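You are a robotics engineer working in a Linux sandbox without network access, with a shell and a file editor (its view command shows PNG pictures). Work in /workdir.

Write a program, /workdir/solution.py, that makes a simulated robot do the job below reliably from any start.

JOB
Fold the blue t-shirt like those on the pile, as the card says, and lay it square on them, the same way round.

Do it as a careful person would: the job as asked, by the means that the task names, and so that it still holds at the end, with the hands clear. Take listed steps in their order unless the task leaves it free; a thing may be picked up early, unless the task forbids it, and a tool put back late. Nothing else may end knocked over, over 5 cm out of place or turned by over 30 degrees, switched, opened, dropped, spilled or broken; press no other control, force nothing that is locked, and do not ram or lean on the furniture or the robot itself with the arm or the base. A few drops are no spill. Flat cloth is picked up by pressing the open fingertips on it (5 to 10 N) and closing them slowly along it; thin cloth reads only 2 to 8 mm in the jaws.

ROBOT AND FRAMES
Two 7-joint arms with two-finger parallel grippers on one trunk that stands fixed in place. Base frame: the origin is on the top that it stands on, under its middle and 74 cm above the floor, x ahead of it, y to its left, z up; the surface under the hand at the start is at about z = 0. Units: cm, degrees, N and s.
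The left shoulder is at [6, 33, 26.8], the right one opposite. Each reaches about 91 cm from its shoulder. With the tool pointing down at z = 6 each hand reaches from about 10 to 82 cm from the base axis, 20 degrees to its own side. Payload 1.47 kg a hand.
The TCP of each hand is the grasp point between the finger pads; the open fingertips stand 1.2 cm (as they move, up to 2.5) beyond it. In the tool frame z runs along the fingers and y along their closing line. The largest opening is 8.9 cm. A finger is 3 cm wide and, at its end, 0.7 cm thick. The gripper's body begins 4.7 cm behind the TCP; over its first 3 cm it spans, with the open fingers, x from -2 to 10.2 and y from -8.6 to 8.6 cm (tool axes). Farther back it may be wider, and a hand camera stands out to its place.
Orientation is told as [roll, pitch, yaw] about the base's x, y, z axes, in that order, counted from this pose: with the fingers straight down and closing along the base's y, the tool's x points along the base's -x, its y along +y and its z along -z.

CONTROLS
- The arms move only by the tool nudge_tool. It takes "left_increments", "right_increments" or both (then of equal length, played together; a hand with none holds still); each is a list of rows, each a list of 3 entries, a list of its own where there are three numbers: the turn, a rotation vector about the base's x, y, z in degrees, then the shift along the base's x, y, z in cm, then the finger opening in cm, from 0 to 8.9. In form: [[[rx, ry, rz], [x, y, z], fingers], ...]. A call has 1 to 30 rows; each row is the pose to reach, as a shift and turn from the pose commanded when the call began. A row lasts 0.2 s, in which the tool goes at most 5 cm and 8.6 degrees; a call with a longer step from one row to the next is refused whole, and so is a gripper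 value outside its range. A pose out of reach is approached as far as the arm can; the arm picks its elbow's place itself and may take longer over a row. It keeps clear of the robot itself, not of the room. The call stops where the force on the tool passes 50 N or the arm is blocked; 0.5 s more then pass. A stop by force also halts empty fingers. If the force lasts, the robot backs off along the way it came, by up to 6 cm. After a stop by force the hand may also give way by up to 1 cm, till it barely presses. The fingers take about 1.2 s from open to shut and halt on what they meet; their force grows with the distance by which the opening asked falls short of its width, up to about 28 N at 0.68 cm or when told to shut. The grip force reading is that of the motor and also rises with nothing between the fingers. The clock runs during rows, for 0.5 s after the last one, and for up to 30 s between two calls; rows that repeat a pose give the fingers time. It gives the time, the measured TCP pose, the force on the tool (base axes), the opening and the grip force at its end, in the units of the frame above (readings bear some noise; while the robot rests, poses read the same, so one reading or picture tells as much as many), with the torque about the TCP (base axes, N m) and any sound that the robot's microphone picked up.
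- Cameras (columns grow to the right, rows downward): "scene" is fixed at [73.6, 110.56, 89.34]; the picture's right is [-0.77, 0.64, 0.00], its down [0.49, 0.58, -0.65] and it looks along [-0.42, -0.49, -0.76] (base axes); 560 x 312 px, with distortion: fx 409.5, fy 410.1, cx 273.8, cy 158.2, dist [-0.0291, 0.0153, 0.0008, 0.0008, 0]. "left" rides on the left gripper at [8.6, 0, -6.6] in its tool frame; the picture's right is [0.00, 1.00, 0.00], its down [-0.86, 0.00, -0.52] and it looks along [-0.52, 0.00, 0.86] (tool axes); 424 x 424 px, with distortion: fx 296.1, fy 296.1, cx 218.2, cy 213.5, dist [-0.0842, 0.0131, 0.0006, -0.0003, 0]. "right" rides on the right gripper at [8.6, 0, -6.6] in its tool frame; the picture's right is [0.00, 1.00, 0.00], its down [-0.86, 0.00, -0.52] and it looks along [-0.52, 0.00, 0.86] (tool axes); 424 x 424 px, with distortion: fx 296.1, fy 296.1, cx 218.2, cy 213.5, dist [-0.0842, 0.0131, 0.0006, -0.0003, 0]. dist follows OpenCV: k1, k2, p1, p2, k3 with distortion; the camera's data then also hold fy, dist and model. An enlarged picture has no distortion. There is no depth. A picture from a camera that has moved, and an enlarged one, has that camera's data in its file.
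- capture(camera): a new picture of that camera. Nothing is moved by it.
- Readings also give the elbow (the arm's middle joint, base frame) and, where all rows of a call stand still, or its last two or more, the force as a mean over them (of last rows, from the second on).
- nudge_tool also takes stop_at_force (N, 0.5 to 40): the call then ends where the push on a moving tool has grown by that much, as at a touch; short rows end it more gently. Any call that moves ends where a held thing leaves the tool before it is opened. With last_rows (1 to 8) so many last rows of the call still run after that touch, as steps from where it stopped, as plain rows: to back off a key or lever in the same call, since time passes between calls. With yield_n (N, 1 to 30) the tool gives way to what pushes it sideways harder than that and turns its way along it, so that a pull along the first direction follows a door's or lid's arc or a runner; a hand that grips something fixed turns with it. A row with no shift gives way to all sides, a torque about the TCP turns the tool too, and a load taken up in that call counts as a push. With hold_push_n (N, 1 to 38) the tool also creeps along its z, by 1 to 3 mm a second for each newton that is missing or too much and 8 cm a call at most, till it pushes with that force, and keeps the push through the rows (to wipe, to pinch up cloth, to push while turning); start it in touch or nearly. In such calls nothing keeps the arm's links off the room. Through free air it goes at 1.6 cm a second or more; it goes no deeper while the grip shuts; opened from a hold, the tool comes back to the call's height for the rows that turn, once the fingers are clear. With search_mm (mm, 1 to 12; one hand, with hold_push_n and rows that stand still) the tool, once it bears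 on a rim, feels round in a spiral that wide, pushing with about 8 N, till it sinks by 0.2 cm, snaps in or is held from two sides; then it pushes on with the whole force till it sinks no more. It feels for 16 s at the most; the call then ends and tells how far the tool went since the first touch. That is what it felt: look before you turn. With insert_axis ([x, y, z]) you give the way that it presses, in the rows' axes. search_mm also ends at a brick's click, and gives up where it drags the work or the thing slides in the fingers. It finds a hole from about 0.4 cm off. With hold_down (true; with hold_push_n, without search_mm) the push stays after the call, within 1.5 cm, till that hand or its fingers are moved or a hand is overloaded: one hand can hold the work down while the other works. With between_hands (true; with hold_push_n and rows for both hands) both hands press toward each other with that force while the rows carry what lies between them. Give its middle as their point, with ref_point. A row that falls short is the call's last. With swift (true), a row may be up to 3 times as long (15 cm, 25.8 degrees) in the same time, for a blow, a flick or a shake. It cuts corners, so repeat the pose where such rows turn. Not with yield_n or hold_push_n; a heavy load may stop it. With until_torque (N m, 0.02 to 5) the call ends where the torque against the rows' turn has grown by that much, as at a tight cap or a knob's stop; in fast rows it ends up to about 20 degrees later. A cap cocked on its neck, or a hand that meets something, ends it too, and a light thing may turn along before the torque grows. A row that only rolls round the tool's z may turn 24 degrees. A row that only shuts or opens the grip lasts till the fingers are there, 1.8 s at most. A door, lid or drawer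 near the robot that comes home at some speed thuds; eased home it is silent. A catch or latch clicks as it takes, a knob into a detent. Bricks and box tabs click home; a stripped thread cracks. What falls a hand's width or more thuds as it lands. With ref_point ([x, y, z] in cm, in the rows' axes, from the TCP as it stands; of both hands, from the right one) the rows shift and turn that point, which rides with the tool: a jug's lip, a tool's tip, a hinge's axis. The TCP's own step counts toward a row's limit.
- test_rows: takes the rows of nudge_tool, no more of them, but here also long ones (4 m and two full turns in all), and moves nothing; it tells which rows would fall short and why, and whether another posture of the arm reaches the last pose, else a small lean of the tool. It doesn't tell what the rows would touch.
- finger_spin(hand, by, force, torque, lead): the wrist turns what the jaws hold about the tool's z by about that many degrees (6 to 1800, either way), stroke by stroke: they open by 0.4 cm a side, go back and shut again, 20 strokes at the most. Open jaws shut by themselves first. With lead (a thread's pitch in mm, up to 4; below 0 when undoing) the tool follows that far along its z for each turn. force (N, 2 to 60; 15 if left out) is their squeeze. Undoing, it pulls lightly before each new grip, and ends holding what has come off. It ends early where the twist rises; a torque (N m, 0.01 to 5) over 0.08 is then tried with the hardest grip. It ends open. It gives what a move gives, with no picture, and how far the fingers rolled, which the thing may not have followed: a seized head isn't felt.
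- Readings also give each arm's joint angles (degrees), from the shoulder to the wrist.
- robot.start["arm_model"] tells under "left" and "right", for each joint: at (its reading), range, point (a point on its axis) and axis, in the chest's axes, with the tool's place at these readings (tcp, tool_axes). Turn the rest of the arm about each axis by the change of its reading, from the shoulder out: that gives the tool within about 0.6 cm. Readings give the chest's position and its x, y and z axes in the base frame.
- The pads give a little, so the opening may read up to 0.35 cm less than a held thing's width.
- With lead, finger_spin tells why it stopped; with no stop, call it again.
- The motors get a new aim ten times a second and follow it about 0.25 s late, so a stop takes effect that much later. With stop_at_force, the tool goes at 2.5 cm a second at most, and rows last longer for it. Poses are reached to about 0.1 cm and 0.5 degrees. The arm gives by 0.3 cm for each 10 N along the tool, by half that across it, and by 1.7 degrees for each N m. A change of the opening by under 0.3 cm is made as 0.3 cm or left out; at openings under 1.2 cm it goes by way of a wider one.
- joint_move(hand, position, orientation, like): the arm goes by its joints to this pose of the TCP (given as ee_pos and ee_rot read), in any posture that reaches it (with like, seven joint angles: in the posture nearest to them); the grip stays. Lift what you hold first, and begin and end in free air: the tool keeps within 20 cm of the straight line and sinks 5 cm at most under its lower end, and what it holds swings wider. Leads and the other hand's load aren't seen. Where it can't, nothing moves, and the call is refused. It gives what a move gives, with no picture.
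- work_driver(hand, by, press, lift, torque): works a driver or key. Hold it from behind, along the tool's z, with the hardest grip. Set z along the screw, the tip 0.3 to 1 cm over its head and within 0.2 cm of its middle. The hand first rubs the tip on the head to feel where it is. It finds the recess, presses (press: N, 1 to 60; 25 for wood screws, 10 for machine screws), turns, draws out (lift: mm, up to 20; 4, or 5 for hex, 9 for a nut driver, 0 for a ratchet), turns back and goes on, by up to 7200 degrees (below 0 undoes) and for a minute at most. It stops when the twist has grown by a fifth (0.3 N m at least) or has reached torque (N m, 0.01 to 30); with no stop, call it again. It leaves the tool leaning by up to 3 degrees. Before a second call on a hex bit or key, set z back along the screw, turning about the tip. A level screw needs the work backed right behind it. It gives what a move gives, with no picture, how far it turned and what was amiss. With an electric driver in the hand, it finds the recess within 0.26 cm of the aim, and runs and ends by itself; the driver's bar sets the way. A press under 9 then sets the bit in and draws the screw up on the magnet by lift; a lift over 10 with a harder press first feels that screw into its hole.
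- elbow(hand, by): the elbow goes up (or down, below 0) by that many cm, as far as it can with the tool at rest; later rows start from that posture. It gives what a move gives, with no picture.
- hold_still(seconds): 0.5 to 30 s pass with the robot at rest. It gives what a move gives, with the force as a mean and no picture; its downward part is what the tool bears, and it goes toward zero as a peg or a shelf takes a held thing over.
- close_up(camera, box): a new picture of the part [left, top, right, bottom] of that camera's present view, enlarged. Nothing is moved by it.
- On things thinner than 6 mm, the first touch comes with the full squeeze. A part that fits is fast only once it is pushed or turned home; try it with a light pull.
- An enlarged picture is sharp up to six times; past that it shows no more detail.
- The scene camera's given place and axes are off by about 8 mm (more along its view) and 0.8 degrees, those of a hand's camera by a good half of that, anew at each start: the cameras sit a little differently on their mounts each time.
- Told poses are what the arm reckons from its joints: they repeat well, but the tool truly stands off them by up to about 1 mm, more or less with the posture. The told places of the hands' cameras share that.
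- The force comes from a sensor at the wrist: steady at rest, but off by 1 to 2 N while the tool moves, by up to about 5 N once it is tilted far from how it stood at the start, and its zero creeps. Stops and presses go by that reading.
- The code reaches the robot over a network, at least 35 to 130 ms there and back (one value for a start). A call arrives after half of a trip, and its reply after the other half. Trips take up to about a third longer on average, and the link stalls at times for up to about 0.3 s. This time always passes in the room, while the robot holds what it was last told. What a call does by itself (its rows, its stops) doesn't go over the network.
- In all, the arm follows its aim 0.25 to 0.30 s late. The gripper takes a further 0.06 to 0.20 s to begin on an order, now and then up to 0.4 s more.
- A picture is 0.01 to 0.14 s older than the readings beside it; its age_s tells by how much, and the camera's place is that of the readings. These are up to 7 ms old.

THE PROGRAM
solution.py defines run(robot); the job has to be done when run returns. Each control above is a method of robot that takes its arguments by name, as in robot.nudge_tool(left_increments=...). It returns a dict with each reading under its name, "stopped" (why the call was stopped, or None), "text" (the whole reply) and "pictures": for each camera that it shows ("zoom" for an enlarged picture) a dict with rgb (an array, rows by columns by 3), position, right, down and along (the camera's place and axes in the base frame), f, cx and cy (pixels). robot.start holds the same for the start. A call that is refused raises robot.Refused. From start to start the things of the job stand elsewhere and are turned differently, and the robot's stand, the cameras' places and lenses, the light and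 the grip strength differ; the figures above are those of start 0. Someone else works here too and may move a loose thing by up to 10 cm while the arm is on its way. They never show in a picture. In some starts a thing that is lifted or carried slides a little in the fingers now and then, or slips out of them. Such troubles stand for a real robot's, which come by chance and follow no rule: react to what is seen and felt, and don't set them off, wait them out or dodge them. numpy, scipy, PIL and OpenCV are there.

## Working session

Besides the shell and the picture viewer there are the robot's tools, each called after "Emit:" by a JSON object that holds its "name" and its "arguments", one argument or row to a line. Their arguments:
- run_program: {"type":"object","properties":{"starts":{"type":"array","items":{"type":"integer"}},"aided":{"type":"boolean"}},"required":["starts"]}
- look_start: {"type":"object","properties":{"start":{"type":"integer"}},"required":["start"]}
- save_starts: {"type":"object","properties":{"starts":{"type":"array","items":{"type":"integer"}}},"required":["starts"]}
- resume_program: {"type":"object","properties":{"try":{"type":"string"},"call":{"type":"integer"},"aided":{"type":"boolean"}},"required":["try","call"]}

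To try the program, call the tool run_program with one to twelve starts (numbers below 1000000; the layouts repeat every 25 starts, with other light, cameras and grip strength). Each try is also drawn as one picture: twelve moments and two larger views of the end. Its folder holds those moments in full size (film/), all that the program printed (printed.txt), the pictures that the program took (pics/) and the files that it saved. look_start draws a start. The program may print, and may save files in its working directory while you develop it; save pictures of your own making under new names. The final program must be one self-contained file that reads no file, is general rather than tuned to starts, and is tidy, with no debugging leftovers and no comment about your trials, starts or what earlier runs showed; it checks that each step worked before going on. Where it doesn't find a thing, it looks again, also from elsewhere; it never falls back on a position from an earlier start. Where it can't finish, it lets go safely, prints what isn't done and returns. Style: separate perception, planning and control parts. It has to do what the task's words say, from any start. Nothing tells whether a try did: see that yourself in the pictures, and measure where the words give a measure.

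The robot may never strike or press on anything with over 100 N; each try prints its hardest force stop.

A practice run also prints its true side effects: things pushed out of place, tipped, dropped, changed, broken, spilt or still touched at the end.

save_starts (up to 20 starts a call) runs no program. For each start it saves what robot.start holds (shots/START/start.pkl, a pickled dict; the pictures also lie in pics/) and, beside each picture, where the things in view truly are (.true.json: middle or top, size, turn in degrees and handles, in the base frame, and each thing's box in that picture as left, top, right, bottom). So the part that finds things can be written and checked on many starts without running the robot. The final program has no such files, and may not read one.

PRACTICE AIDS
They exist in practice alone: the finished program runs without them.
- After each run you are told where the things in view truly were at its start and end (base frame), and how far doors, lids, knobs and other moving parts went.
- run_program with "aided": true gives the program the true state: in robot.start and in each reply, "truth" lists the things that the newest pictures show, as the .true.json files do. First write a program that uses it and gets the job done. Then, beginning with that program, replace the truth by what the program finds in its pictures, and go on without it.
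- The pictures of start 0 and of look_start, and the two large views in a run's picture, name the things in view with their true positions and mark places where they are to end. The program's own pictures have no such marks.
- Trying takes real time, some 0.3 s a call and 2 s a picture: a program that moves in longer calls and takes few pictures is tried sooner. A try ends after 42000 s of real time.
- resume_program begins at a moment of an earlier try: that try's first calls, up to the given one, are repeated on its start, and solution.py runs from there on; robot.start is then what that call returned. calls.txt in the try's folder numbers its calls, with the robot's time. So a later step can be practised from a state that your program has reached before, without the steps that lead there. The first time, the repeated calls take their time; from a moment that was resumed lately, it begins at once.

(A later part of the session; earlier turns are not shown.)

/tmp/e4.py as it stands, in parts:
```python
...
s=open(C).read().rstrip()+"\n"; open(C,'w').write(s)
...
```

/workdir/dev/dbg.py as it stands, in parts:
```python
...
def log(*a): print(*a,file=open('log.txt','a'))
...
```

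Emit:
{"name": "run_program", "arguments": {
  "starts": [25,111,90,98,52,54,57,59,62,64,67,70],
  "aided": true
}}

```text
start 25: the program ran to its end; ended at 621 s after 214 calls; force stops 0; side effects: esd tee is still touched; picture: runs/035_start25/film.png
truly, at the start (base frame, cm): blue t-shirt middle [33.4, 38.8, 4.3], its own corners (two of the hem, then the upper outer ends) [[37.2, 39.0, 0.3], [40.5, 34.8, 0.2], [27.5, 32.5, 0.1], [27.4, 50.9, 0.1]], the middle of its top edge [33.6, 39.3, 0.9], 13% lying open; folded blue t-shirt middle [39.8, 71.0, 2.9], turned 85.0 degrees; folded blue t-shirt middle [38.2, 72.4, 0.9], turned 83.0 degrees
truly, at the end (base frame, cm): blue t-shirt middle [41.8, -0.3, 10.8], its own corners (two of the hem, then the upper outer ends) [[44.1, -7.8, 47.9], [35.3, -13.7, 5.8], [37.0, 24.9, 0.2], [40.1, -8.4, 1.1]], the middle of its top edge [37.5, 10.4, 0.1], 16% lying open
Attempt 1 failed: test.

start 111: the program ran to its end; ended at 622 s after 223 calls; force stops 0; side effects: esd pile was pushed out of place; esd tee is still touched; picture: runs/035_start111/film.png
truly, at the start (base frame, cm): blue t-shirt middle [31.3, 28.4, 4.3], its own corners (two of the hem, then the upper outer ends) [[35.0, 29.0, 0.3], [38.7, 25.1, 0.2], [25.9, 21.5, 0.1], [24.2, 39.9, 0.1]], the middle of its top edge [31.4, 28.9, 0.9], 13% lying open; folded blue t-shirt middle [28.7, 64.9, 2.9], turned 90.0 degrees; folded blue t-shirt middle [27.0, 65.7, 0.9], turned 87.0 degrees
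truly, at the end (base frame, cm): blue t-shirt middle [32.2, 1.0, 16.3], its own corners (two of the hem, then the upper outer ends) [[36.1, -3.3, 1.7], [32.6, 8.5, 0.1], [32.0, 19.7, 0.8], [34.0, -2.6, 55.8]], the middle of its top edge [38.2, -3.9, 19.3], 16% lying open
Attempt 1 failed: test.
Attempt 2 failed: the shirt does not come to lie flat on its front.

start 90: the program ran to its end; ended at 426 s after 151 calls; force stops 0; side effects: none; picture: runs/035_start90/film.png
truly, at the start (base frame, cm): blue t-shirt middle [31.5, 22.5, 4.3], its own corners (two of the hem, then the upper outer ends) [[35.2, 22.5, 0.3], [38.3, 18.1, 0.2], [25.1, 16.6, 0.1], [26.3, 35.0, 0.1]], the middle of its top edge [31.7, 23.0, 0.9], 13% lying open; folded blue t-shirt middle [27.6, 55.9, 2.9], turned 89.0 degrees; folded blue t-shirt middle [25.9, 56.8, 0.9], turned 87.0 degrees
truly, at the end (base frame, cm): blue t-shirt middle [29.1, 55.7, 5.1], its own corners (two of the hem, then the upper outer ends) [[15.9, 48.7, 4.9], [17.0, 63.5, 5.3], [26.1, 65.5, 5.3], [21.1, 55.2, 4.4]], the middle of its top edge [11.2, 55.4, 4.1], 29% lying open

start 98: the program ran to its end; ended at 622 s after 216 calls; force stops 0; side effects: esd pile was pushed out of place; picture: runs/035_start98/film.png
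truly, at the start (base frame, cm): blue t-shirt middle [34.0, 16.5, 4.3], its own corners (two of the hem, then the upper outer ends) [[37.5, 17.9, 0.3], [42.0, 15.0, 0.2], [30.4, 8.6, 0.1], [24.4, 26.0, 0.1]], the middle of its top edge [34.0, 17.0, 0.9], 13% lying open; folded blue t-shirt middle [34.6, 48.1, 2.9], turned 94.0 degrees; folded blue t-shirt middle [33.0, 48.3, 0.9], turned 92.0 degrees
truly, at the end (base frame, cm): blue t-shirt middle [31.9, 3.1, 1.2], its own corners (two of the hem, then the upper outer ends) [[25.6, 15.5, 0.7], [36.6, 15.0, 1.2], [29.9, 10.3, 0.5], [33.1, 12.5, 1.6]], the middle of its top edge [30.9, 21.0, 0.2], 29% lying open

start 52: the program ran to its end; ended at 624 s after 218 calls; force stops 0; side effects: esd pile was pushed out of place; picture: runs/035_start52/film.png
truly, at the start (base frame, cm): blue t-shirt middle [25.6, 6.5, 4.3], its own corners (two of the hem, then the upper outer ends) [[27.7, 3.4, 0.3], [25.6, -1.6, 0.2], [17.2, 8.7, 0.1], [33.3, 17.6, 0.1]], the middle of its top edge [26.2, 6.6, 0.9], 13% lying open; folding card middle [36.4, 54.6, 10.7], turned 48.0 degrees; folded blue t-shirt middle [61.4, 30.6, 2.9], turned 46.0 degrees; folded blue t-shirt middle [60.6, 32.4, 0.9], turned 44.0 degrees
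truly, at the end (base frame, cm): blue t-shirt middle [50.3, 16.1, 5.2], its own corners (two of the hem, then the upper outer ends) [[38.5, 16.6, 4.6], [47.3, 29.5, 5.0], [49.8, 26.0, 5.5], [44.7, 22.6, 6.4]], the middle of its top edge [36.4, 27.5, 4.1], 29% lying open

start 54: the program ran to its end; ended at 621 s after 228 calls; force stops 0; side effects: esd pile was pushed out of place; esd tee is still touched; picture: runs/035_start54/film.png
truly, at the start (base frame, cm): blue t-shirt middle [40.9, 22.6, 4.3], its own corners (two of the hem, then the upper outer ends) [[44.3, 21.0, 0.3], [45.1, 15.7, 0.2], [32.6, 19.9, 0.1], [41.4, 36.0, 0.1]], the middle of its top edge [41.3, 22.9, 0.9], 13% lying open; folding card middle [47.7, 75.1, 10.7], turned 56.0 degrees; folded blue t-shirt middle [69.6, 48.0, 2.9], turned 50.0 degrees; folded blue t-shirt middle [68.5, 49.3, 0.9], turned 47.0 degrees
truly, at the end (base frame, cm): blue t-shirt middle [25.3, -3.6, 1.2], its own corners (two of the hem, then the upper outer ends) [[15.0, 0.0, 1.5], [20.3, 7.4, 1.5], [30.3, 6.9, 1.0], [13.3, -2.1, 1.1]], the middle of its top edge [11.6, 8.7, 0.2], 29% lying open

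start 57: the program ran to its end; ended at 621 s after 217 calls; force stops 0; side effects: esd pile was pushed out of place; esd tee is still touched; picture: runs/035_start57/film.png
truly, at the start (base frame, cm): blue t-shirt middle [32.3, 11.5, 4.3], its own corners (two of the hem, then the upper outer ends) [[34.5, 8.4, 0.3], [32.7, 3.3, 0.2], [23.7, 13.0, 0.1], [39.1, 23.0, 0.1]], the middle of its top edge [32.8, 11.6, 0.9], 13% lying open; folded blue t-shirt middle [58.0, 31.1, 2.9], turned 40.0 degrees; folded blue t-shirt middle [57.9, 33.3, 0.9], turned 38.0 degrees; folding card middle [39.5, 62.0, 10.7], turned 54.0 degrees
truly, at the end (base frame, cm): blue t-shirt middle [23.5, -11.2, 1.1], its own corners (two of the hem, then the upper outer ends) [[9.8, -8.7, 0.9], [16.7, -0.5, 0.8], [27.1, -1.8, 0.9], [20.8, -4.0, 2.3]], the middle of its top edge [9.5, 0.9, 0.2], 30% lying open
Attempt 1 failed: test.

start 59: the program ran to its end; ended at 499 s after 193 calls; force stops 0; side effects: none; picture: runs/035_start59/film.png
truly, at the start (base frame, cm): blue t-shirt middle [31.0, 7.6, 4.3], its own corners (two of the hem, then the upper outer ends) [[34.3, 6.0, 0.3], [35.2, 0.6, 0.2], [22.6, 5.0, 0.1], [31.7, 21.0, 0.1]], the middle of its top edge [31.4, 7.9, 0.9], 13% lying open; folded blue t-shirt middle [54.3, 31.0, 2.9], turned 47.0 degrees; folded blue t-shirt middle [53.5, 32.7, 0.9], turned 44.0 degrees; folding card middle [29.1, 54.8, 10.7], turned 35.0 degrees
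truly, at the end (base frame, cm): blue t-shirt middle [56.9, 28.7, 5.0], its own corners (two of the hem, then the upper outer ends) [[43.1, 31.5, 4.7], [51.3, 39.4, 5.6], [59.0, 33.2, 5.1], [52.1, 36.7, 5.5]], the middle of its top edge [45.1, 42.8, 4.1], 30% lying open

start 62: the program ran to its end; ended at 623 s after 221 calls; force stops 0; side effects: esd pile was pushed out of place; esd tee is still touched; picture: runs/035_start62/film.png
truly, at the start (base frame, cm): blue t-shirt middle [28.4, 6.9, 4.3], its own corners (two of the hem, then the upper outer ends) [[31.0, 4.2, 0.3], [29.9, -1.1, 0.2], [19.6, 7.3, 0.1], [33.6, 19.3, 0.1]], the middle of its top edge [28.9, 7.1, 0.9], 13% lying open; folded blue t-shirt middle [56.1, 34.2, 2.9], turned 49.0 degrees; folding card middle [25.1, 53.5, 10.7], turned 48.0 degrees; folded blue t-shirt middle [55.1, 35.6, 0.9], turned 47.0 degrees
truly, at the end (base frame, cm): blue t-shirt middle [22.5, 17.8, 2.6], its own corners (two of the hem, then the upper outer ends) [[25.2, 2.2, 0.2], [15.1, 4.0, 1.2], [14.0, 7.7, 0.4], [29.4, 30.2, 3.7]], the middle of its top edge [31.3, 30.8, 0.1], 19% lying open; folding card middle [25.1, 53.5, 10.7], turned 48.0 degrees; folded blue t-shirt middle [75.7, 54.3, 0.9], turned 50.0 degrees; folded blue t-shirt middle [77.6, 54.0, 2.9], turned 50.0 degrees
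Attempt 1 failed: the shirt is not folded neatly and to size.

start 64: the program ran to its end; ended at 622 s after 224 calls; force stops 0; side effects: esd pile was pushed out of place; esd tee is still touched; picture: runs/035_start64/film.png
truly, at the start (base frame, cm): blue t-shirt middle [31.9, 9.0, 4.3], its own corners (two of the hem, then the upper outer ends) [[35.6, 8.0, 0.3], [37.2, 2.9, 0.2], [24.2, 5.1, 0.1], [30.4, 22.4, 0.1]], the middle of its top edge [32.3, 9.4, 0.9], 14% lying open; folding card middle [32.1, 62.8, 10.7], turned 52.0 degrees; folded blue t-shirt middle [58.4, 38.4, 2.9], turned 44.0 degrees; folded blue t-shirt middle [57.8, 40.3, 0.9], turned 42.0 degrees
truly, at the end (base frame, cm): blue t-shirt middle [25.9, -2.7, 1.1], its own corners (two of the hem, then the upper outer ends) [[14.2, 3.5, 0.8], [20.6, 9.1, 1.0], [28.2, 3.0, 1.1], [23.7, 5.3, 2.3]], the middle of its top edge [12.8, 9.6, 0.6], 29% lying open; folded blue t-shirt middle [48.8, 25.6, 2.9], turned 56.0 degrees; folded blue t-shirt middle [47.4, 26.4, 0.9], turned 54.0 degrees
Attempt 1 failed: test.

start 67: the program ran to its end; ended at 587 s after 203 calls; force stops 0; side effects: none; picture: runs/035_start67/film.png
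truly, at the start (base frame, cm): blue t-shirt middle [29.8, 15.1, 4.3], its own corners (two of the hem, then the upper outer ends) [[32.5, 12.6, 0.3], [31.6, 7.2, 0.2], [21.1, 15.3, 0.1], [34.6, 27.7, 0.1]], the middle of its top edge [30.3, 15.3, 0.9], 13% lying open; folded blue t-shirt middle [60.4, 41.6, 2.9], turned 41.0 degrees; folded blue t-shirt middle [60.2, 43.7, 0.9], turned 39.0 degrees; folding card middle [38.5, 67.6, 10.7], turned 44.0 degrees
truly, at the end (base frame, cm): blue t-shirt middle [61.2, 40.8, 5.1], its own corners (two of the hem, then the upper outer ends) [[48.2, 40.3, 5.2], [54.5, 49.9, 4.9], [60.0, 53.3, 4.9], [47.4, 36.8, 5.3]], the middle of its top edge [45.8, 52.0, 4.1], 32% lying open

start 70: the program ran to its end; ended at 623 s after 213 calls; force stops 0; side effects: esd pile was pushed out of place; esd tee is still touched; picture: runs/035_start70/film.png
truly, at the start (base frame, cm): blue t-shirt middle [29.5, 4.2, 4.3], its own corners (two of the hem, then the upper outer ends) [[32.8, 2.2, 0.3], [33.0, -3.2, 0.2], [21.0, 2.5, 0.1], [31.7, 17.5, 0.1]], the middle of its top edge [30.0, 4.5, 0.9], 13% lying open; folding card middle [28.9, 55.5, 10.7], turned 45.0 degrees; folded blue t-shirt middle [58.5, 32.7, 2.9], turned 43.0 degrees; folded blue t-shirt middle [58.0, 34.6, 0.9], turned 41.0 degrees
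truly, at the end (base frame, cm): blue t-shirt middle [41.5, 14.9, 0.6], its own corners (two of the hem, then the upper outer ends) [[61.7, 43.6, 0.7], [71.3, 36.3, 1.4], [43.6, -10.8, 1.0], [30.3, -1.0, 0.6]], the middle of its top edge [19.6, -5.6, 0.2], 59% lying open; folded blue t-shirt middle [80.7, 50.7, 2.9], turned 44.0 degrees; folded blue t-shirt middle [80.1, 52.6, 0.9], turned 41.0 degrees
```

```bash
cd /workdir; cat > dev/sum.py <<'E'
import glob,re,sys
for d in [x for g in sys.argv[1:] for x in sorted(glob.glob('/workdir/runs/'+g))]:
    out=[];t=0
    for l in open(d+'/log.txt'):
        m=re.search(r' t=(\S+)',l)
        if m: t=float(m.group(1))
        l=l.strip()
        if l.startswith('= spread'): out.append(l.split()[-1][:2])
        elif l.startswith('drape reach'): out.append('r'+l.split()[2]+''.join(k for k,p in(('H','hem True'),('L','L True'),('R','R True')) if p in l))
        elif l.startswith('>> take_tail'): out.append('tail'+l[14].upper())
        elif l.startswith('>> lay_out'): out.append('LAY%s@%d'%('c' if '6.5)' in l else '',t))
        elif l.startswith('>> fold_across'): out.append('ACROSS@%d'%t)
        elif l.startswith('= bulge'): out.append('b'+l.split()[-1])
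        elif l.startswith('= finish_parcel') or l.startswith('parcel <') and not any(o.startswith('[') for o in out[-3:]): out.append(re.findall(r'\[[^]]*\]',l)[1]) if l[0]=='p' else 0
        elif l.startswith('>> stack'): out.append('STACK')
        elif l.startswith('>> tidy'): out.append('TIDY@%d'%t)
        elif l.startswith('!! attempt'): out.append('!!'+l[20:70]+'@%d'%t)
        elif l in('SHUFFLE','CAP') or 'Traceback' in l or 'REFUSED' in l or 'Error' in l: out.append(l[:40])
    print(d[14:].replace('_start','/'),' '.join(out))
E
python dev/sum.py '035_*'
```

```text
035/111 tailR 71 r25L 70 r20H 77 r25L 65 !!test')@195 tailL 72 r12 tailR 79 r26L 63 LAYc@333 63 LAYc@372 63 LAY@407 63 LAYc@442 63 LAY@480 !!the shirt does not come to lie flat on its front')@494 tailR 57 r27 tailR CAP
035/25 tailR 62 r35HL 72 r22L 60 !!test')@184 tailL 66 r16 tailR 73 r15R 56 r23 tailR 64 r10 61 r33LR 50 r22 tailR 69 r11 tailR 52 r20 tailR CAP
035/52 SHUFFLE tailR 41 r14 tailR 74 r22L 63 r22HL 73 r20L 61 LAYc@311 63 LAYc@352 62 LAY@393 ACROSS@465 [37.6 28.2] b1.4 STACK CAP
035/54 SHUFFLE tailR 42 r26 tailR 64 r9 63 r18L 60 r12 tailR 67 r26R 69 r22H 73 r24L 59 LAYc@370 63 LAYc@414 62 LAY@452 ACROSS@517 [36.4 28.5] b1.0 STACK CAP
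035/57 tailR 61 r32H 79 r24L 63 !!test')@192 tailL 71 r12 tailR 73 r18R 65 r23H 75 r24L 63 LAYc@416 62 LAY@452 ACROSS@524 [36.7 29.1] b0.5 CAP
035/59 SHUFFLE tailR 65 r35H 70 r22L 58 LAYc@227 63 LAY@273 ACROSS@344 [34.  28.1] b0.4 STACK TIDY@479
035/62 SHUFFLE tailR 53 r10 53 r32 tailR 69 r22R 70 r19HR 75 r21L 62 LAYc@311 63 LAYc@352 64 LAY@391 ACROSS@455 [32.5 29.5] !!the shirt is not folded neatly and to size')@517 tailR 41 r14 CAP
035/64 tailR 66 r34HL 75 r24L 63 !!test')@166 tailL 71 r12 tailR 41 r22 tailR 69 r28HL 74 r24L 62 LAYc@422 62 LAY@458 ACROSS@529 [36.3 29.5] b1.2 STACK CAP
035/67 SHUFFLE tailR 67 r12 tailR 67 r10 67 r30L 63 r25H 74 r24L 64 LAYc@317 61 LAY@358 ACROSS@423 [36.6 28.9] b0.5 STACK TIDY@565
035/70 SHUFFLE tailR 54 r22 tailR 70 r14 tailR 67 r12 tailR 42 r23 tailR 55 r26 tailR 63 r24HR 69 r22L 60 LAYc@476 64 LAYc@521 65 LAY@565 CAP
035/90 SHUFFLE tailR 65 r27HR 77 r26L 65 LAYc@166 62 LAY@201 ACROSS@269 [35.9 29.3] b0.5 STACK TIDY@393
035/98 SHUFFLE tailR 53 r10 66 r35 tailR 58 r11 tailR 61 r17 tailR 54 r24 tailR 74 r20R 67 r20HR 72 r25L 63 LAYc@480 62 LAY@521 ACROSS@584 [36.4 29. ] b0.3 CAP
```

```bash
cd /workdir; ls; ls runs | tail -20; wc -l src/*.py; python dev/sum.py '035_*'
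```

```text
dev
keep
pics
runs
shots
solution.py
src
src_v2
src_v3
src_v4
src_v5
src_v6
src_v7
src_v8
start0
v
034_start63
034_start65
034_start71
034_start72
034_start73
034_start75
034_start81
034_start86
035_start111
035_start25
035_start52
035_start54
035_start57
035_start59
035_start62
035_start64
035_start67
035_start70
035_start90
035_start98
  256 src/a_base.py
  262 src/b_sight.py
  333 src/c_plan.py
  176 src/d_control.py
  492 src/e_job.py
 1519 total
035/111 tailR 71 r25L 70 r20H 77 r25L 65 !!test')@195 tailL 72 r12 tailR 79 r26L 63 LAYc@333 63 LAYc@372 63 LAY@407 63 LAYc@442 63 LAY@480 !!the shirt does not come to lie flat on its front')@494 tailR 57 r27 tailR CAP
035/25 tailR 62 r35HL 72 r22L 60 !!test')@184 tailL 66 r16 tailR 73 r15R 56 r23 tailR 64 r10 61 r33LR 50 r22 tailR 69 r11 tailR 52 r20 tailR CAP
035/52 SHUFFLE tailR 41 r14 tailR 74 r22L 63 r22HL 73 r20L 61 LAYc@311 63 LAYc@352 62 LAY@393 ACROSS@465 [37.6 28.2] b1.4 STACK CAP
035/54 SHUFFLE tailR 42 r26 tailR 64 r9 63 r18L 60 r12 tailR 67 r26R 69 r22H 73 r24L 59 LAYc@370 63 LAYc@414 62 LAY@452 ACROSS@517 [36.4 28.5] b1.0 STACK CAP
035/57 tailR 61 r32H 79 r24L 63 !!test')@192 tailL 71 r12 tailR 73 r18R 65 r23H 75 r24L 63 LAYc@416 62 LAY@452 ACROSS@524 [36.7 29.1] b0.5 CAP
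035/59 SHUFFLE tailR 65 r35H 70 r22L 58 LAYc@227 63 LAY@273 ACROSS@344 [34.  28.1] b0.4 STACK TIDY@479
035/62 SHUFFLE tailR 53 r10 53 r32 tailR 69 r22R 70 r19HR 75 r21L 62 LAYc@311 63 LAYc@352 64 LAY@391 ACROSS@455 [32.5 29.5] !!the shirt is not folded neatly and to size')@517 tailR 41 r14 CAP
035/64 tailR 66 r34HL 75 r24L 63 !!test')@166 tailL 71 r12 tailR 41 r22 tailR 69 r28HL 74 r24L 62 LAYc@422 62 LAY@458 ACROSS@529 [36.3 29.5] b1.2 STACK CAP
035/67 SHUFFLE tailR 67 r12 tailR 67 r10 67 r30L 63 r25H 74 r24L 64 LAYc@317 61 LAY@358 ACROSS@423 [36.6 28.9] b0.5 STACK TIDY@565
035/70 SHUFFLE tailR 54 r22 tailR 70 r14 tailR 67 r12 tailR 42 r23 tailR 55 r26 tailR 63 r24HR 69 r22L 60 LAYc@476 64 LAYc@521 65 LAY@565 CAP
035/90 SHUFFLE tailR 65 r27HR 77 r26L 65 LAYc@166 62 LAY@201 ACROSS@269 [35.9 29.3] b0.5 STACK TIDY@393
035/98 SHUFFLE tailR 53 r10 66 r35 tailR 58 r11 tailR 61 r17 tailR 54 r24 tailR 74 r20R 67 r20HR 72 r25L 63 LAYc@480 62 LAY@521 ACROSS@584 [36.4 29. ] b0.3 CAP
```

```bash
cd /workdir; cat src/a_base.py src/b_sight.py
```

```text
import numpy as np
import cv2
from scipy import ndimage, optimize
from scipy.spatial.transform import Rotation

HANDS = ("left", "right")
UP = np.array([0.0, 0.0, 1.0])
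PILE_TOP = 3.9
PILE_HALF = np.array([18.3, 14.3])
PRINT_ON_PILE = np.array([2.1, -0.3])

# The open shirt: x across it from its middle line, y from the collar to the hem.
SHOULDER = np.array([13.7, 3.1])
SLEEVE_TIP = np.array([36.7, 15.0])
HEM_CORNER = np.array([23.7, 67.5])
SHOULDER_LINE = np.array([[0, 1.8], [4.0, 1.4], [7.7, 0.0], [10.0, 1.8], SHOULDER, [22.0, 5.9], SLEEVE_TIP])
PRINT_DEPTH = 19.0
SHOULDER_GRIP = np.array([15.0, 5.6])
FOLD_HALF = 14.2
FOLD_GRIP = 15.2
CORNER_OVERREACH = 6.5
STRIP_WIDTH = 27.3
FOLD_LENGTH = 35.2
FOLD_LOSS = 7.5
FOLDED_SIZE = np.array([36.0, 29.0])

WIDE = 8.9
ATTEMPTS = 12
TIME_LIMIT = 2000.0
BED_LENGTH = 84.0
LOADING_GAP = 35.5
MAST_ROOM = 13.5
TAIL_DRAG = np.array([3.0, -30.0])
DRAPE_INSET = 34.0


class Trouble(Exception):
    """A step did not work."""


class TimeUp(Exception):
    """The job has taken too long to try again."""


def unit(v):
    v = np.asarray(v, float)
    return v / (np.linalg.norm(v) + 1e-9)


def distance(a, b):
    return float(np.linalg.norm(np.asarray(a) - b))


def heading(degrees):
    return np.array([np.cos(np.radians(degrees)), np.sin(np.radians(degrees))])


def bearing(v):
    return float(np.degrees(np.arctan2(v[1], v[0])))


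def wrap(degrees, period=360.0):
    return (degrees + period / 2) % period - period / 2


def at(xy, z):
    return np.array([xy[0], xy[1], z], float)


def spin(degrees):
    return Rotation.from_euler("z", degrees, degrees=True)


class Placement:
    """A place and a turn in the table's plane."""

    def __init__(self, origin, angle):
        self.origin = np.asarray(origin, float)
        self.angle = float(angle)
        self.axes = np.array([heading(angle), heading(angle + 90)])

    def outer(self, points):
        return np.asarray(points, float) @ self.axes + self.origin

    def inner(self, points):
        return (np.asarray(points, float) - self.origin) @ self.axes.T

    def turned(self, degrees):
        return Placement(self.origin, self.angle + degrees)

    def toward(self, goal, share):
        return Placement(self.origin + share * (goal.origin - self.origin),
                         self.angle + share * wrap(goal.angle - self.angle))


# ---------------------------------------------------------------- perception

def balanced(rgb):
    """The picture without its colour cast, so that the pale table top comes out grey."""
    light = rgb.sum(-1)
    pale = np.median(rgb[light >= np.percentile(light, 70)], axis=0) + 1
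    return np.ascontiguousarray(rgb * pale.mean() / pale)


class Picture:
    """A camera picture with its geometry, turned into the working frame.

    The bias is how far the camera sees things shifted, toward the picture's top and left."""

    def __init__(self, data, to_frame, bias=(0.0, 0.0)):
        self.rgb = balanced(np.asarray(data["rgb"], np.float32))
        self.position = to_frame.apply(np.array(data["position"], float))
        self.axes = to_frame.apply(np.array([data["right"], data["down"], data["along"]], float))
        self.position -= spin(bearing(self.axes[0]) + 90).apply(at(bias, 0))
        self.focal = np.array([data["f"], data.get("fy", data["f"])], float)
        self.centre = np.array([data["cx"], data["cy"]], float)
        self.dist = np.array(data.get("dist", np.zeros(5)), float)

    def project(self, points):
        seen = (np.asarray(points, float) - self.position) @ self.axes.T
        depth = np.maximum(seen[..., 2], 1e-3)
        x, y = seen[..., 0] / depth, seen[..., 1] / depth
        r2 = np.minimum(x * x + y * y, 2.0)
        k1, k2, p1, p2, k3 = self.dist
        gain = 1 + r2 * (k1 + r2 * (k2 + r2 * k3))
        bent = np.stack([x * gain + 2 * p1 * x * y + p2 * (r2 + 2 * x * x),
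                         y * gain + p1 * (r2 + 2 * y * y) + 2 * p2 * x * y], -1)
        return np.where((r2 < 2.0)[..., None], bent * self.focal + self.centre, -1e4)

    def colours(self, points):
        """Colours at a grid of points; black where the picture does not show them."""
        pixels = self.project(points).astype(np.float32)
        return cv2.remap(self.rgb, pixels[..., 0], pixels[..., 1], cv2.INTER_LINEAR)


def lattice(x_range, y_range, step):
    xs, ys = np.arange(*x_range, step), np.arange(*y_range, step)
    return np.stack(np.meshgrid(xs, ys, indexing="ij"), -1)


def raised(xy, z):
    return np.concatenate([xy, np.broadcast_to(z, xy.shape[:-1])[..., None]], -1)


def blueness(rgb):
    return (rgb[..., 2] - rgb[..., 0]) / (rgb[..., 2] + rgb[..., 0] + 12.0)


def is_blue(rgb):
    return blueness(rgb) > 0.215


def is_yellow(rgb):
    return (blueness(rgb) < -0.25) & (rgb[..., 1] > 0.65 * rgb[..., 0])


def is_printed(rgb, cloth):
    """Where the colours are paler than those of the plain cloth."""
    plain = np.median(rgb[cloth], axis=0)
    return (blueness(rgb) < 0.68 * blueness(plain)) & (rgb[..., 0] > 1.15 * plain[0])


def robust_line(t, values, tolerance=0.4, steepest=0.3):
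    """Slope, offset and inlier count of the line that most of the samples lie on."""
    t, values = np.asarray(t, float), np.asarray(values, float)
    if len(t) < 8:
        return 0.0, 0.0, 0
    picks = np.linspace(0, len(t) - 1, min(len(t), 16)).astype(int)
    best = np.zeros(len(t), bool)
    for i in picks:
        for j in picks[picks > i]:
            slope = (values[j] - values[i]) / (t[j] - t[i] + 1e-9)
            near = abs(values - values[i] - slope * (t - t[i])) < tolerance
            if abs(slope) < steepest and near.sum() > best.sum():
                best = near
    if best.sum() < 4:
        return 0.0, 0.0, 0
    slope, offset = np.polyfit(t[best], values[best], 1)
    return slope, offset, int(best.sum())


def find_prints(rgb, xy, step):
    """Chest prints in a top view: origin on the yellow sign, x toward the lettering under it."""
    blue = is_blue(rgb)
    labels, count = ndimage.label(ndimage.binary_closing(is_yellow(rgb), iterations=2))
    prints = []
    for index in range(1, count + 1):
        sign = labels == index
        if not 12 < sign.sum() * step ** 2 < 45:
            continue
        middle = xy[sign].mean(0)
        radii = np.linalg.norm(xy - middle, axis=-1)
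        ring = (radii > 5) & (radii < 10)
        if blue[ring].mean() < 0.6:
            continue
        letters = xy[is_printed(rgb, ring & blue) & (radii < 10.5) & ~ndimage.binary_dilation(sign, iterations=3)]
        lines = [(abs(Placement(middle, angle).inner(letters) - [4.7, 0]) < [2.0, 9.0]).all(1)
                 for angle in range(0, 360, 5)]
        letters = letters[max(lines, key=np.sum)]
        if len(letters) * step ** 2 < 8:
            continue
        normal = np.linalg.eigh(np.cov(letters.T))[1][:, 0]
        prints.append(Placement(middle, bearing(normal * np.sign(normal @ (letters.mean(0) - middle)))))
    return prints


def side_of(picture, frame, outward, span, reach, height):
    """Turn and distance of a straight side of something blue, going outward from the frame's origin."""
    side = frame.turned(outward)
    grid = lattice(reach, span, 0.15)
    rgb = picture.colours(raised(side.outer(grid), height))
    bare = ~is_blue(rgb)
    first = bare.argmax(0)
    good = bare.any(0) & (first > 0)
    slope, offset, count = robust_line(grid[0, good, 1], grid[first[good], 0, 0], 0.3)
    return -np.degrees(np.arctan(slope)), offset, count / grid.shape[1]


def find_pile(picture, near=None):
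    """The top shirt of the pile: origin in its middle, x from the collar to the fold."""
    xy = lattice((-20, 110), (-70, 110), 0.3) if near is None else near + lattice((-30, 30), (-50, 50), 0.3)
    for mark in sorted(find_prints(picture.colours(raised(xy, PILE_TOP)), xy, 0.3), key=lambda m: -m.origin[1]):
        rough = Placement(mark.outer(-PRINT_ON_PILE), mark.angle)
        sides = [side_of(picture, rough, 90, (-14, 10), (10, 19), PILE_TOP),
                 side_of(picture, rough, -90, (-10, 14), (10, 19), PILE_TOP),
                 side_of(picture, rough, 0, (-11, 11), (13, 22), PILE_TOP)]
        turns = [turn for turn, _, share in sides if share > 0.5]
        if len(turns) >= 2:
            mark = Placement(mark.origin, mark.angle + np.mean(turns))
            return Placement(mark.outer(-PRINT_ON_PILE), mark.angle)
    return None


def find_edge(picture, frame, reach, span):
    """Where the pale table top ends in the frame's x direction: origin on that edge, x pointing off the table."""
    grid = lattice(reach, span, 0.25)
    rgb = picture.colours(raised(frame.outer(grid), 0.0))
    shown = ndimage.binary_erosion(rgb.sum(-1) > 0, iterations=9, border_value=1)
    rgb = cv2.GaussianBlur(rgb, (0, 0), 1.0)
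    light = rgb.sum(-1)
    usable = shown[4:-4] & (blueness(rgb[:-8]) < 0.14) & (blueness(rgb[8:]) < 0.28)
    drop = np.where(usable, (light[:-8] - light[8:]) / (light[:-8] + light[8:] + 1), 0) > 0.18
    steep = np.where(drop & (np.cumsum(np.cumsum(drop, 0) > 0, 0) < 10), light[3:-5] - light[5:-3], 0)
    good = steep.max(0) > 0
    slope, offset, count = robust_line(grid[0, good, 1], grid[steep.argmax(0)[good] + 4, 0, 0])
    if count < 50:
        return None
    return Placement(frame.outer([offset, 0]), frame.angle - np.degrees(np.arctan(slope)))


def free_run(picture, frame, reach):
    """How far the bare table top is seen to go on in the frame's x direction."""
    grid = lattice(reach, (-10, 10), 0.5)
    light = np.median(picture.colours(raised(frame.outer(grid), 0.0)).sum(-1), axis=1)
    beyond = np.append(light[:-1] < 0.78 * light[:4].mean(), True)
    return grid[beyond.argmax(), 0, 0]


def disc(radius):
    return cv2.getStructuringElement(cv2.MORPH_ELLIPSE, (2 * radius + 1, 2 * radius + 1))


class TopView:
    """What a picture shows of a stretch of the table, as seen from straight above."""

    STEP = 0.25

    def __init__(self, picture, edge, stretch, height):
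        self.xy = lattice((edge - 52, edge + 2), stretch, self.STEP)
        self.rgb = picture.colours(raised(self.xy, height))

    def cloth(self):
        """The largest blue thing."""
        blue = is_blue(self.rgb)
        if blue.any():
            blue = ndimage.binary_opening(blue & (self.rgb[..., 2] > 0.4 * np.median(self.rgb[blue, 2])), disc(1))
        labels, count = ndimage.label(ndimage.binary_closing(blue | is_yellow(self.rgb), disc(2)))
        sizes = np.bincount(labels.ravel())[1:]
        if count == 0 or sizes.max() * self.STEP ** 2 < 100:
            raise Trouble("the shirt is not in view")
        return Outline(self, ndimage.binary_fill_holes(labels == 1 + sizes.argmax()))


class Outline:
    """The shape of the shirt on the table."""

    def __init__(self, view, mask):
        self.view, self.mask = view, mask
        self.points = view.xy[mask]
        self.rim = view.xy[mask & ~ndimage.binary_erosion(mask)]
        self.depths = view.STEP * (ndimage.distance_transform_edt(mask) - ndimage.distance_transform_edt(~mask))

    def shows_print(self):
        """Whether any of the chest print shows; a folded sleeve may cover most of it."""
        return (is_printed(self.view.rgb, self.mask) & (self.depths > 3)).sum() * self.view.STEP ** 2 > 2.5

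    def chest_print(self):
        for mark in find_prints(self.view.rgb, self.view.xy, self.view.STEP):
            if self.depth([mark.origin])[0] > 5:
                return mark
        raise Trouble("the folded shirt does not show its front")

    def depth(self, points):
        """How far points lie inside the outline; below zero outside."""
        index = (np.asarray(points, float) - self.view.xy[0, 0]) / self.view.STEP
        return ndimage.map_coordinates(self.depths, np.moveaxis(index, -1, 0), order=1, mode="nearest")

    def inward(self, xy):
        """The way from that spot into the cloth."""
        nearest = np.argsort(np.linalg.norm(self.points - xy, axis=1))[:1200]
        return unit(self.points[nearest].mean(0) - xy)

    def corners(self, radius=4.5):
        """Points of the outline that stick out."""
        contours = cv2.findContours(self.mask.astype(np.uint8), cv2.RETR_EXTERNAL, cv2.CHAIN_APPROX_NONE)[0]
        columns, rows = max(contours, key=len)[:, 0].T
        window = disc(int(radius / self.view.STEP)).astype(np.float32)
        fills = cv2.filter2D(self.mask.astype(np.float32), -1, window / window.sum(),
                             borderType=cv2.BORDER_CONSTANT)[rows, columns]
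        found = []
        for index in np.argsort(fills):
            point = self.view.xy[rows[index], columns[index]]
            if found and fills[index] > 0.42:
                break
            if all(np.linalg.norm(point - other.origin) > radius for other in found):
                behind = self.points[np.linalg.norm(self.points - point, axis=1) < radius].mean(0)
                found.append(Corner(point, bearing(point - behind), 360 * fills[index]))
        return found

    def reach(self, frame, outward, span):
        """For lines side by side, how far the shirt reaches from the frame's origin in that direction."""
        grid = lattice((-10, 80), span, 0.25)
        inside = self.depth(frame.turned(outward).outer(grid)) > 0
        return grid[0, :, 1], np.where(inside, grid[..., 0], grid[0, 0, 0]).max(0)

    def extent(self, frame, outward, line):
        return float(np.median(self.reach(frame, outward, (line - 1, line + 1))[1]))

    def side(self, frame, outward, span):
        """The straight side in that direction: origin on it, x pointing away from the shirt."""
        slope, offset, count = robust_line(*self.reach(frame, outward, span), tolerance=0.8)
        if count == 0:
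            raise Trouble("the shirt has no straight side there")
        looking = frame.turned(outward)
        return Placement(looking.outer([offset, 0]), looking.angle - np.degrees(np.arctan(slope)))


class Corner(Placement):
    """A corner of the shirt's outline, with x pointing outward; its width is an angle."""

    def __init__(self, origin, angle, width):
        super().__init__(origin, angle)
        self.width = width


def along(line, spacing=1.0):
    lengths = np.concatenate([[0], np.cumsum(np.linalg.norm(np.diff(line, axis=0), axis=1))])
    steps = np.arange(0, lengths[-1], spacing)
    return np.stack([np.interp(steps, lengths, line[:, 0]), np.interp(steps, lengths, line[:, 1])], -1)


def find_hem(outline, beyond):
    """The two corners of a straight side as long as the hem that lies along the table, past that x."""
    corners = [corner for corner in outline.corners() if corner.origin[0] > beyond]
    pairs = [(a, b) for a in corners for b in corners
             if 38.5 < distance(a.origin, b.origin) < 52 and abs(bearing(b.origin - a.origin) - 90) < 25
             and abs(outline.depth(along(np.array([a.origin, b.origin])))).max() < 3.5]
    return min(pairs, key=lambda pair: pair[0].width + pair[1].width, default=None)


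def find_sleeve(outline, tip, side):
    """Place of the shirt if that corner is a sleeve's tip, with the shoulder and the collar lying flat behind it.

    The side is 1 for a sleeve that points to the left along the table, and -1 for one that points to the right."""
    line = SHOULDER_LINE[1:] * [side, 1]
    seam = (SLEEVE_TIP - SHOULDER) * [side, 1]
    ring = tip + np.linalg.norm(seam) * heading(-side * np.arange(75.0, 135.0, 0.5)).T
    turn = Placement([0, 0], bearing(tip - ring[(outline.depth(ring) > 0).argmax()]) - bearing(seam))
    shirt = Placement(tip - turn.outer(line[-1]), turn.angle)
    return shirt if abs(outline.depth(shirt.outer(along(line)))).max() < 2.5 else None


def find_collar(outline, guess, widths):
    """Place of the shirt by its collar and shoulders, which show that far to either side, and the worst miss."""
    marks = np.concatenate([along(SHOULDER_LINE)[:0:-1] * [-1, 1], along(SHOULDER_LINE)])
    marks = marks[(marks[:, 0] > widths[0]) & (marks[:, 0] < widths[1])]

    def best_at(angle, origins):
        misses = abs(outline.depth(origins[:, None] + Placement([0, 0], angle).outer(marks)))
        costs = np.minimum(misses, 1.5).mean(1)
        return costs.min(), Placement(origins[costs.argmin()], angle), misses[costs.argmin()].max()

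    for reach, turn in ((10.0, 16.0), (1.0, 2.0)):
        origins = guess.origin + lattice((-reach, reach), (-reach, reach), reach / 16).reshape(-1, 2)
        _, guess, miss = min((best_at(guess.angle + offset, origins) for offset in np.linspace(-turn, turn, 17)),
                             key=lambda found: found[0])
    return guess, float(miss)


def find_sleeve_tip(outline, shirt, edge):
    """How far out and down the outer sleeve's tip lies. A square corner that overhangs the edge is told by its width."""
    points = shirt.inner(outline.points)
    points = points[points[:, 1] < 24]
    reach = points[:, 0].max()
    cap = points[points[:, 0] > reach - 3.0, 1]
    overhangs = shirt.outer([reach, cap.mean()])[0] > edge + 0.5
    return reach + overhangs * np.clip(np.ptp(cap) / 2 - 3.0, 0, 3), cap.mean()


def sideways_shift(before, after, strip, stretch):
    """How far that stretch of the strip has moved across between two pictures of a fixed camera; 0 if it is hidden."""
    grid = lattice((-24, 24), stretch, 0.2)
    half = len(grid) // 2

    def sides(picture):
        bare = ~ndimage.binary_closing(is_blue(picture.colours(raised(strip.outer(grid), 0.7))), np.ones((9, 1)))
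        return 0.2 * np.array([-bare[half::-1].argmax(0), bare[half:].argmax(0)])

    first, second = sides(before), sides(after)
    inner, outer = second - first
    shown = (abs(outer - inner) < 2.2) & (abs(first[1] - first[0] - 2 * FOLD_HALF) < 4)
    return float(np.median((inner + outer)[shown]) / 2) if shown.mean() > 0.2 else 0.0


class Drape:
    """What shows of the shirt after the hands have laid it down from that far apart, on the line at that x."""

    def __init__(self, outline, line, span):
        corners = outline.corners()
        self.lowest = max(corners, key=lambda corner: corner.origin[0] - 0.1 * corner.width)
        self.dropped = min(corners, key=lambda corner: corner.origin[1])
        self.reach = self.lowest.origin[0] - line
        self.hem = self.left_sleeve = self.right_sleeve = None
        if span > 58.5 and self.reach > 13:
            self.hem = find_hem(outline, line + 10)
            self.left_sleeve = find_sleeve(outline, self.lowest.origin, 1)
            self.right_sleeve = find_sleeve(outline, self.lowest.origin, -1)


class OpenShirt(Placement):
    """The shirt with its inner side folded in: origin in the middle of the collar, y toward the middle of the hem."""

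    def __init__(self, outline, bed):
        self.outline = outline
        self.collar, self.miss = find_collar(outline, bed, (-11, 18))
        self.hem = outline.side(bed, 90, (-16, 4))
        outwardness = bed.inner(outline.points).sum(1)
        self.corner = outline.points[outwardness > outwardness.max() - 0.5].mean(0)
        super().__init__(self.collar.origin, bearing(self.corner - self.collar.origin) - bearing(HEM_CORNER))
        self.skew = distance(self.inner(self.corner), HEM_CORNER)

    def lies_true(self):
        """Whether the hem's corner and all of the inner fold lie where they should."""
        inner = [self.outline.extent(self, 180, -down) for down in range(8, 62, 4)]
        return self.skew < 4 and FOLD_HALF - 2 < min(inner) and max(inner) < FOLD_HALF + 1.6


class Strip(Placement):
    """The shirt with both sides folded in: origin in the middle of the collar, y toward the middle of the hem."""

    def __init__(self, outline, bed):
        self.outline = outline
        self.collar, self.miss = find_collar(outline, bed, (-10, 9))
        down = bed.inner(outline.points)[:, 1]
        self.hem = outline.points[abs(down - down.max() + 8) < 3].mean(0)
        super().__init__(self.collar.origin, bearing(self.hem - self.collar.origin) - 90)

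    def sides(self, downs):
        """How far the inner and the outer side lie from the middle line, that far down from the collar."""
        return np.array([[self.outline.extent(self, 180, -down), self.outline.extent(self, 0, down)] for down in downs])


class Parcel(Placement):
    """The folded shirt: origin in its middle, x from the collar to the fold."""

    def __init__(self, outline):
        mark = outline.chest_print()

        def box(frame):
            return np.percentile(frame.inner(outline.rim), [0.5, 99.5], axis=0)

        frame = min((mark.turned(turn) for turn in np.arange(-10, 10, 0.5)),
                    key=lambda frame: np.percentile(abs(frame.inner(outline.rim)[:, None] - box(frame)).min((1, 2)), 65))
        low, high = box(frame)
        super().__init__(frame.outer((low + high) / 2), frame.angle)
        self.size = high - low
        self.outline = outline
        self.mark = Placement(self.inner(mark.origin), mark.angle - self.angle)

    def shows_collar(self):
        """Whether both points of the collar lie as far from the chest print as on a flat shirt."""
        chest = Placement(self.outer(self.mark.origin), self.angle + self.mark.angle)
        return min(self.outline.reach(chest, 180, span)[1].max() for span in ((-9, -5), (5, 9))) > PRINT_DEPTH - 2.5

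    def bulge(self):
        """By how much any part sticks out beyond the general line of its side, or the hem from under the shoulders."""
        reaches = [self.outline.reach(self, outward, (-half, half))[1]
                   for outward, half in ((0, 12), (90, 14), (-90, 14))]
        bulges = [np.percentile(reach, 96) - np.median(reach) for reach in reaches]
        for side in (1, -1):
            shoulder, *hem = [self.outline.extent(self, 90 * side, side * (self.size[0] / 2 - down))
                              for down in (4.6, 10, 12)]
            bulges.append(max(hem) - shoulder)
        return max(bulges)

    def placed_on(self, pile, stack):
        """Where it lies in the outline of the stack, which it makes up together with that of the pile."""
        mark = stack.chest_print()
        turn = Placement([0, 0], mark.angle - self.mark.angle)
        guess = np.array([*(mark.origin - turn.outer(self.mark.origin)), turn.angle])

        def misses(change):
            pose = guess + change
            own = self.outline.depth(self.outer(Placement(pose[:2], pose[2]).inner(stack.rim)))
            return np.append(np.maximum(own, pile.depth(stack.rim)), change * [2.0, 2.0, 0.5])

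        pose = guess + optimize.least_squares(misses, np.zeros(3), loss="soft_l1").x
        return Placement(pose[:2], pose[2])
```

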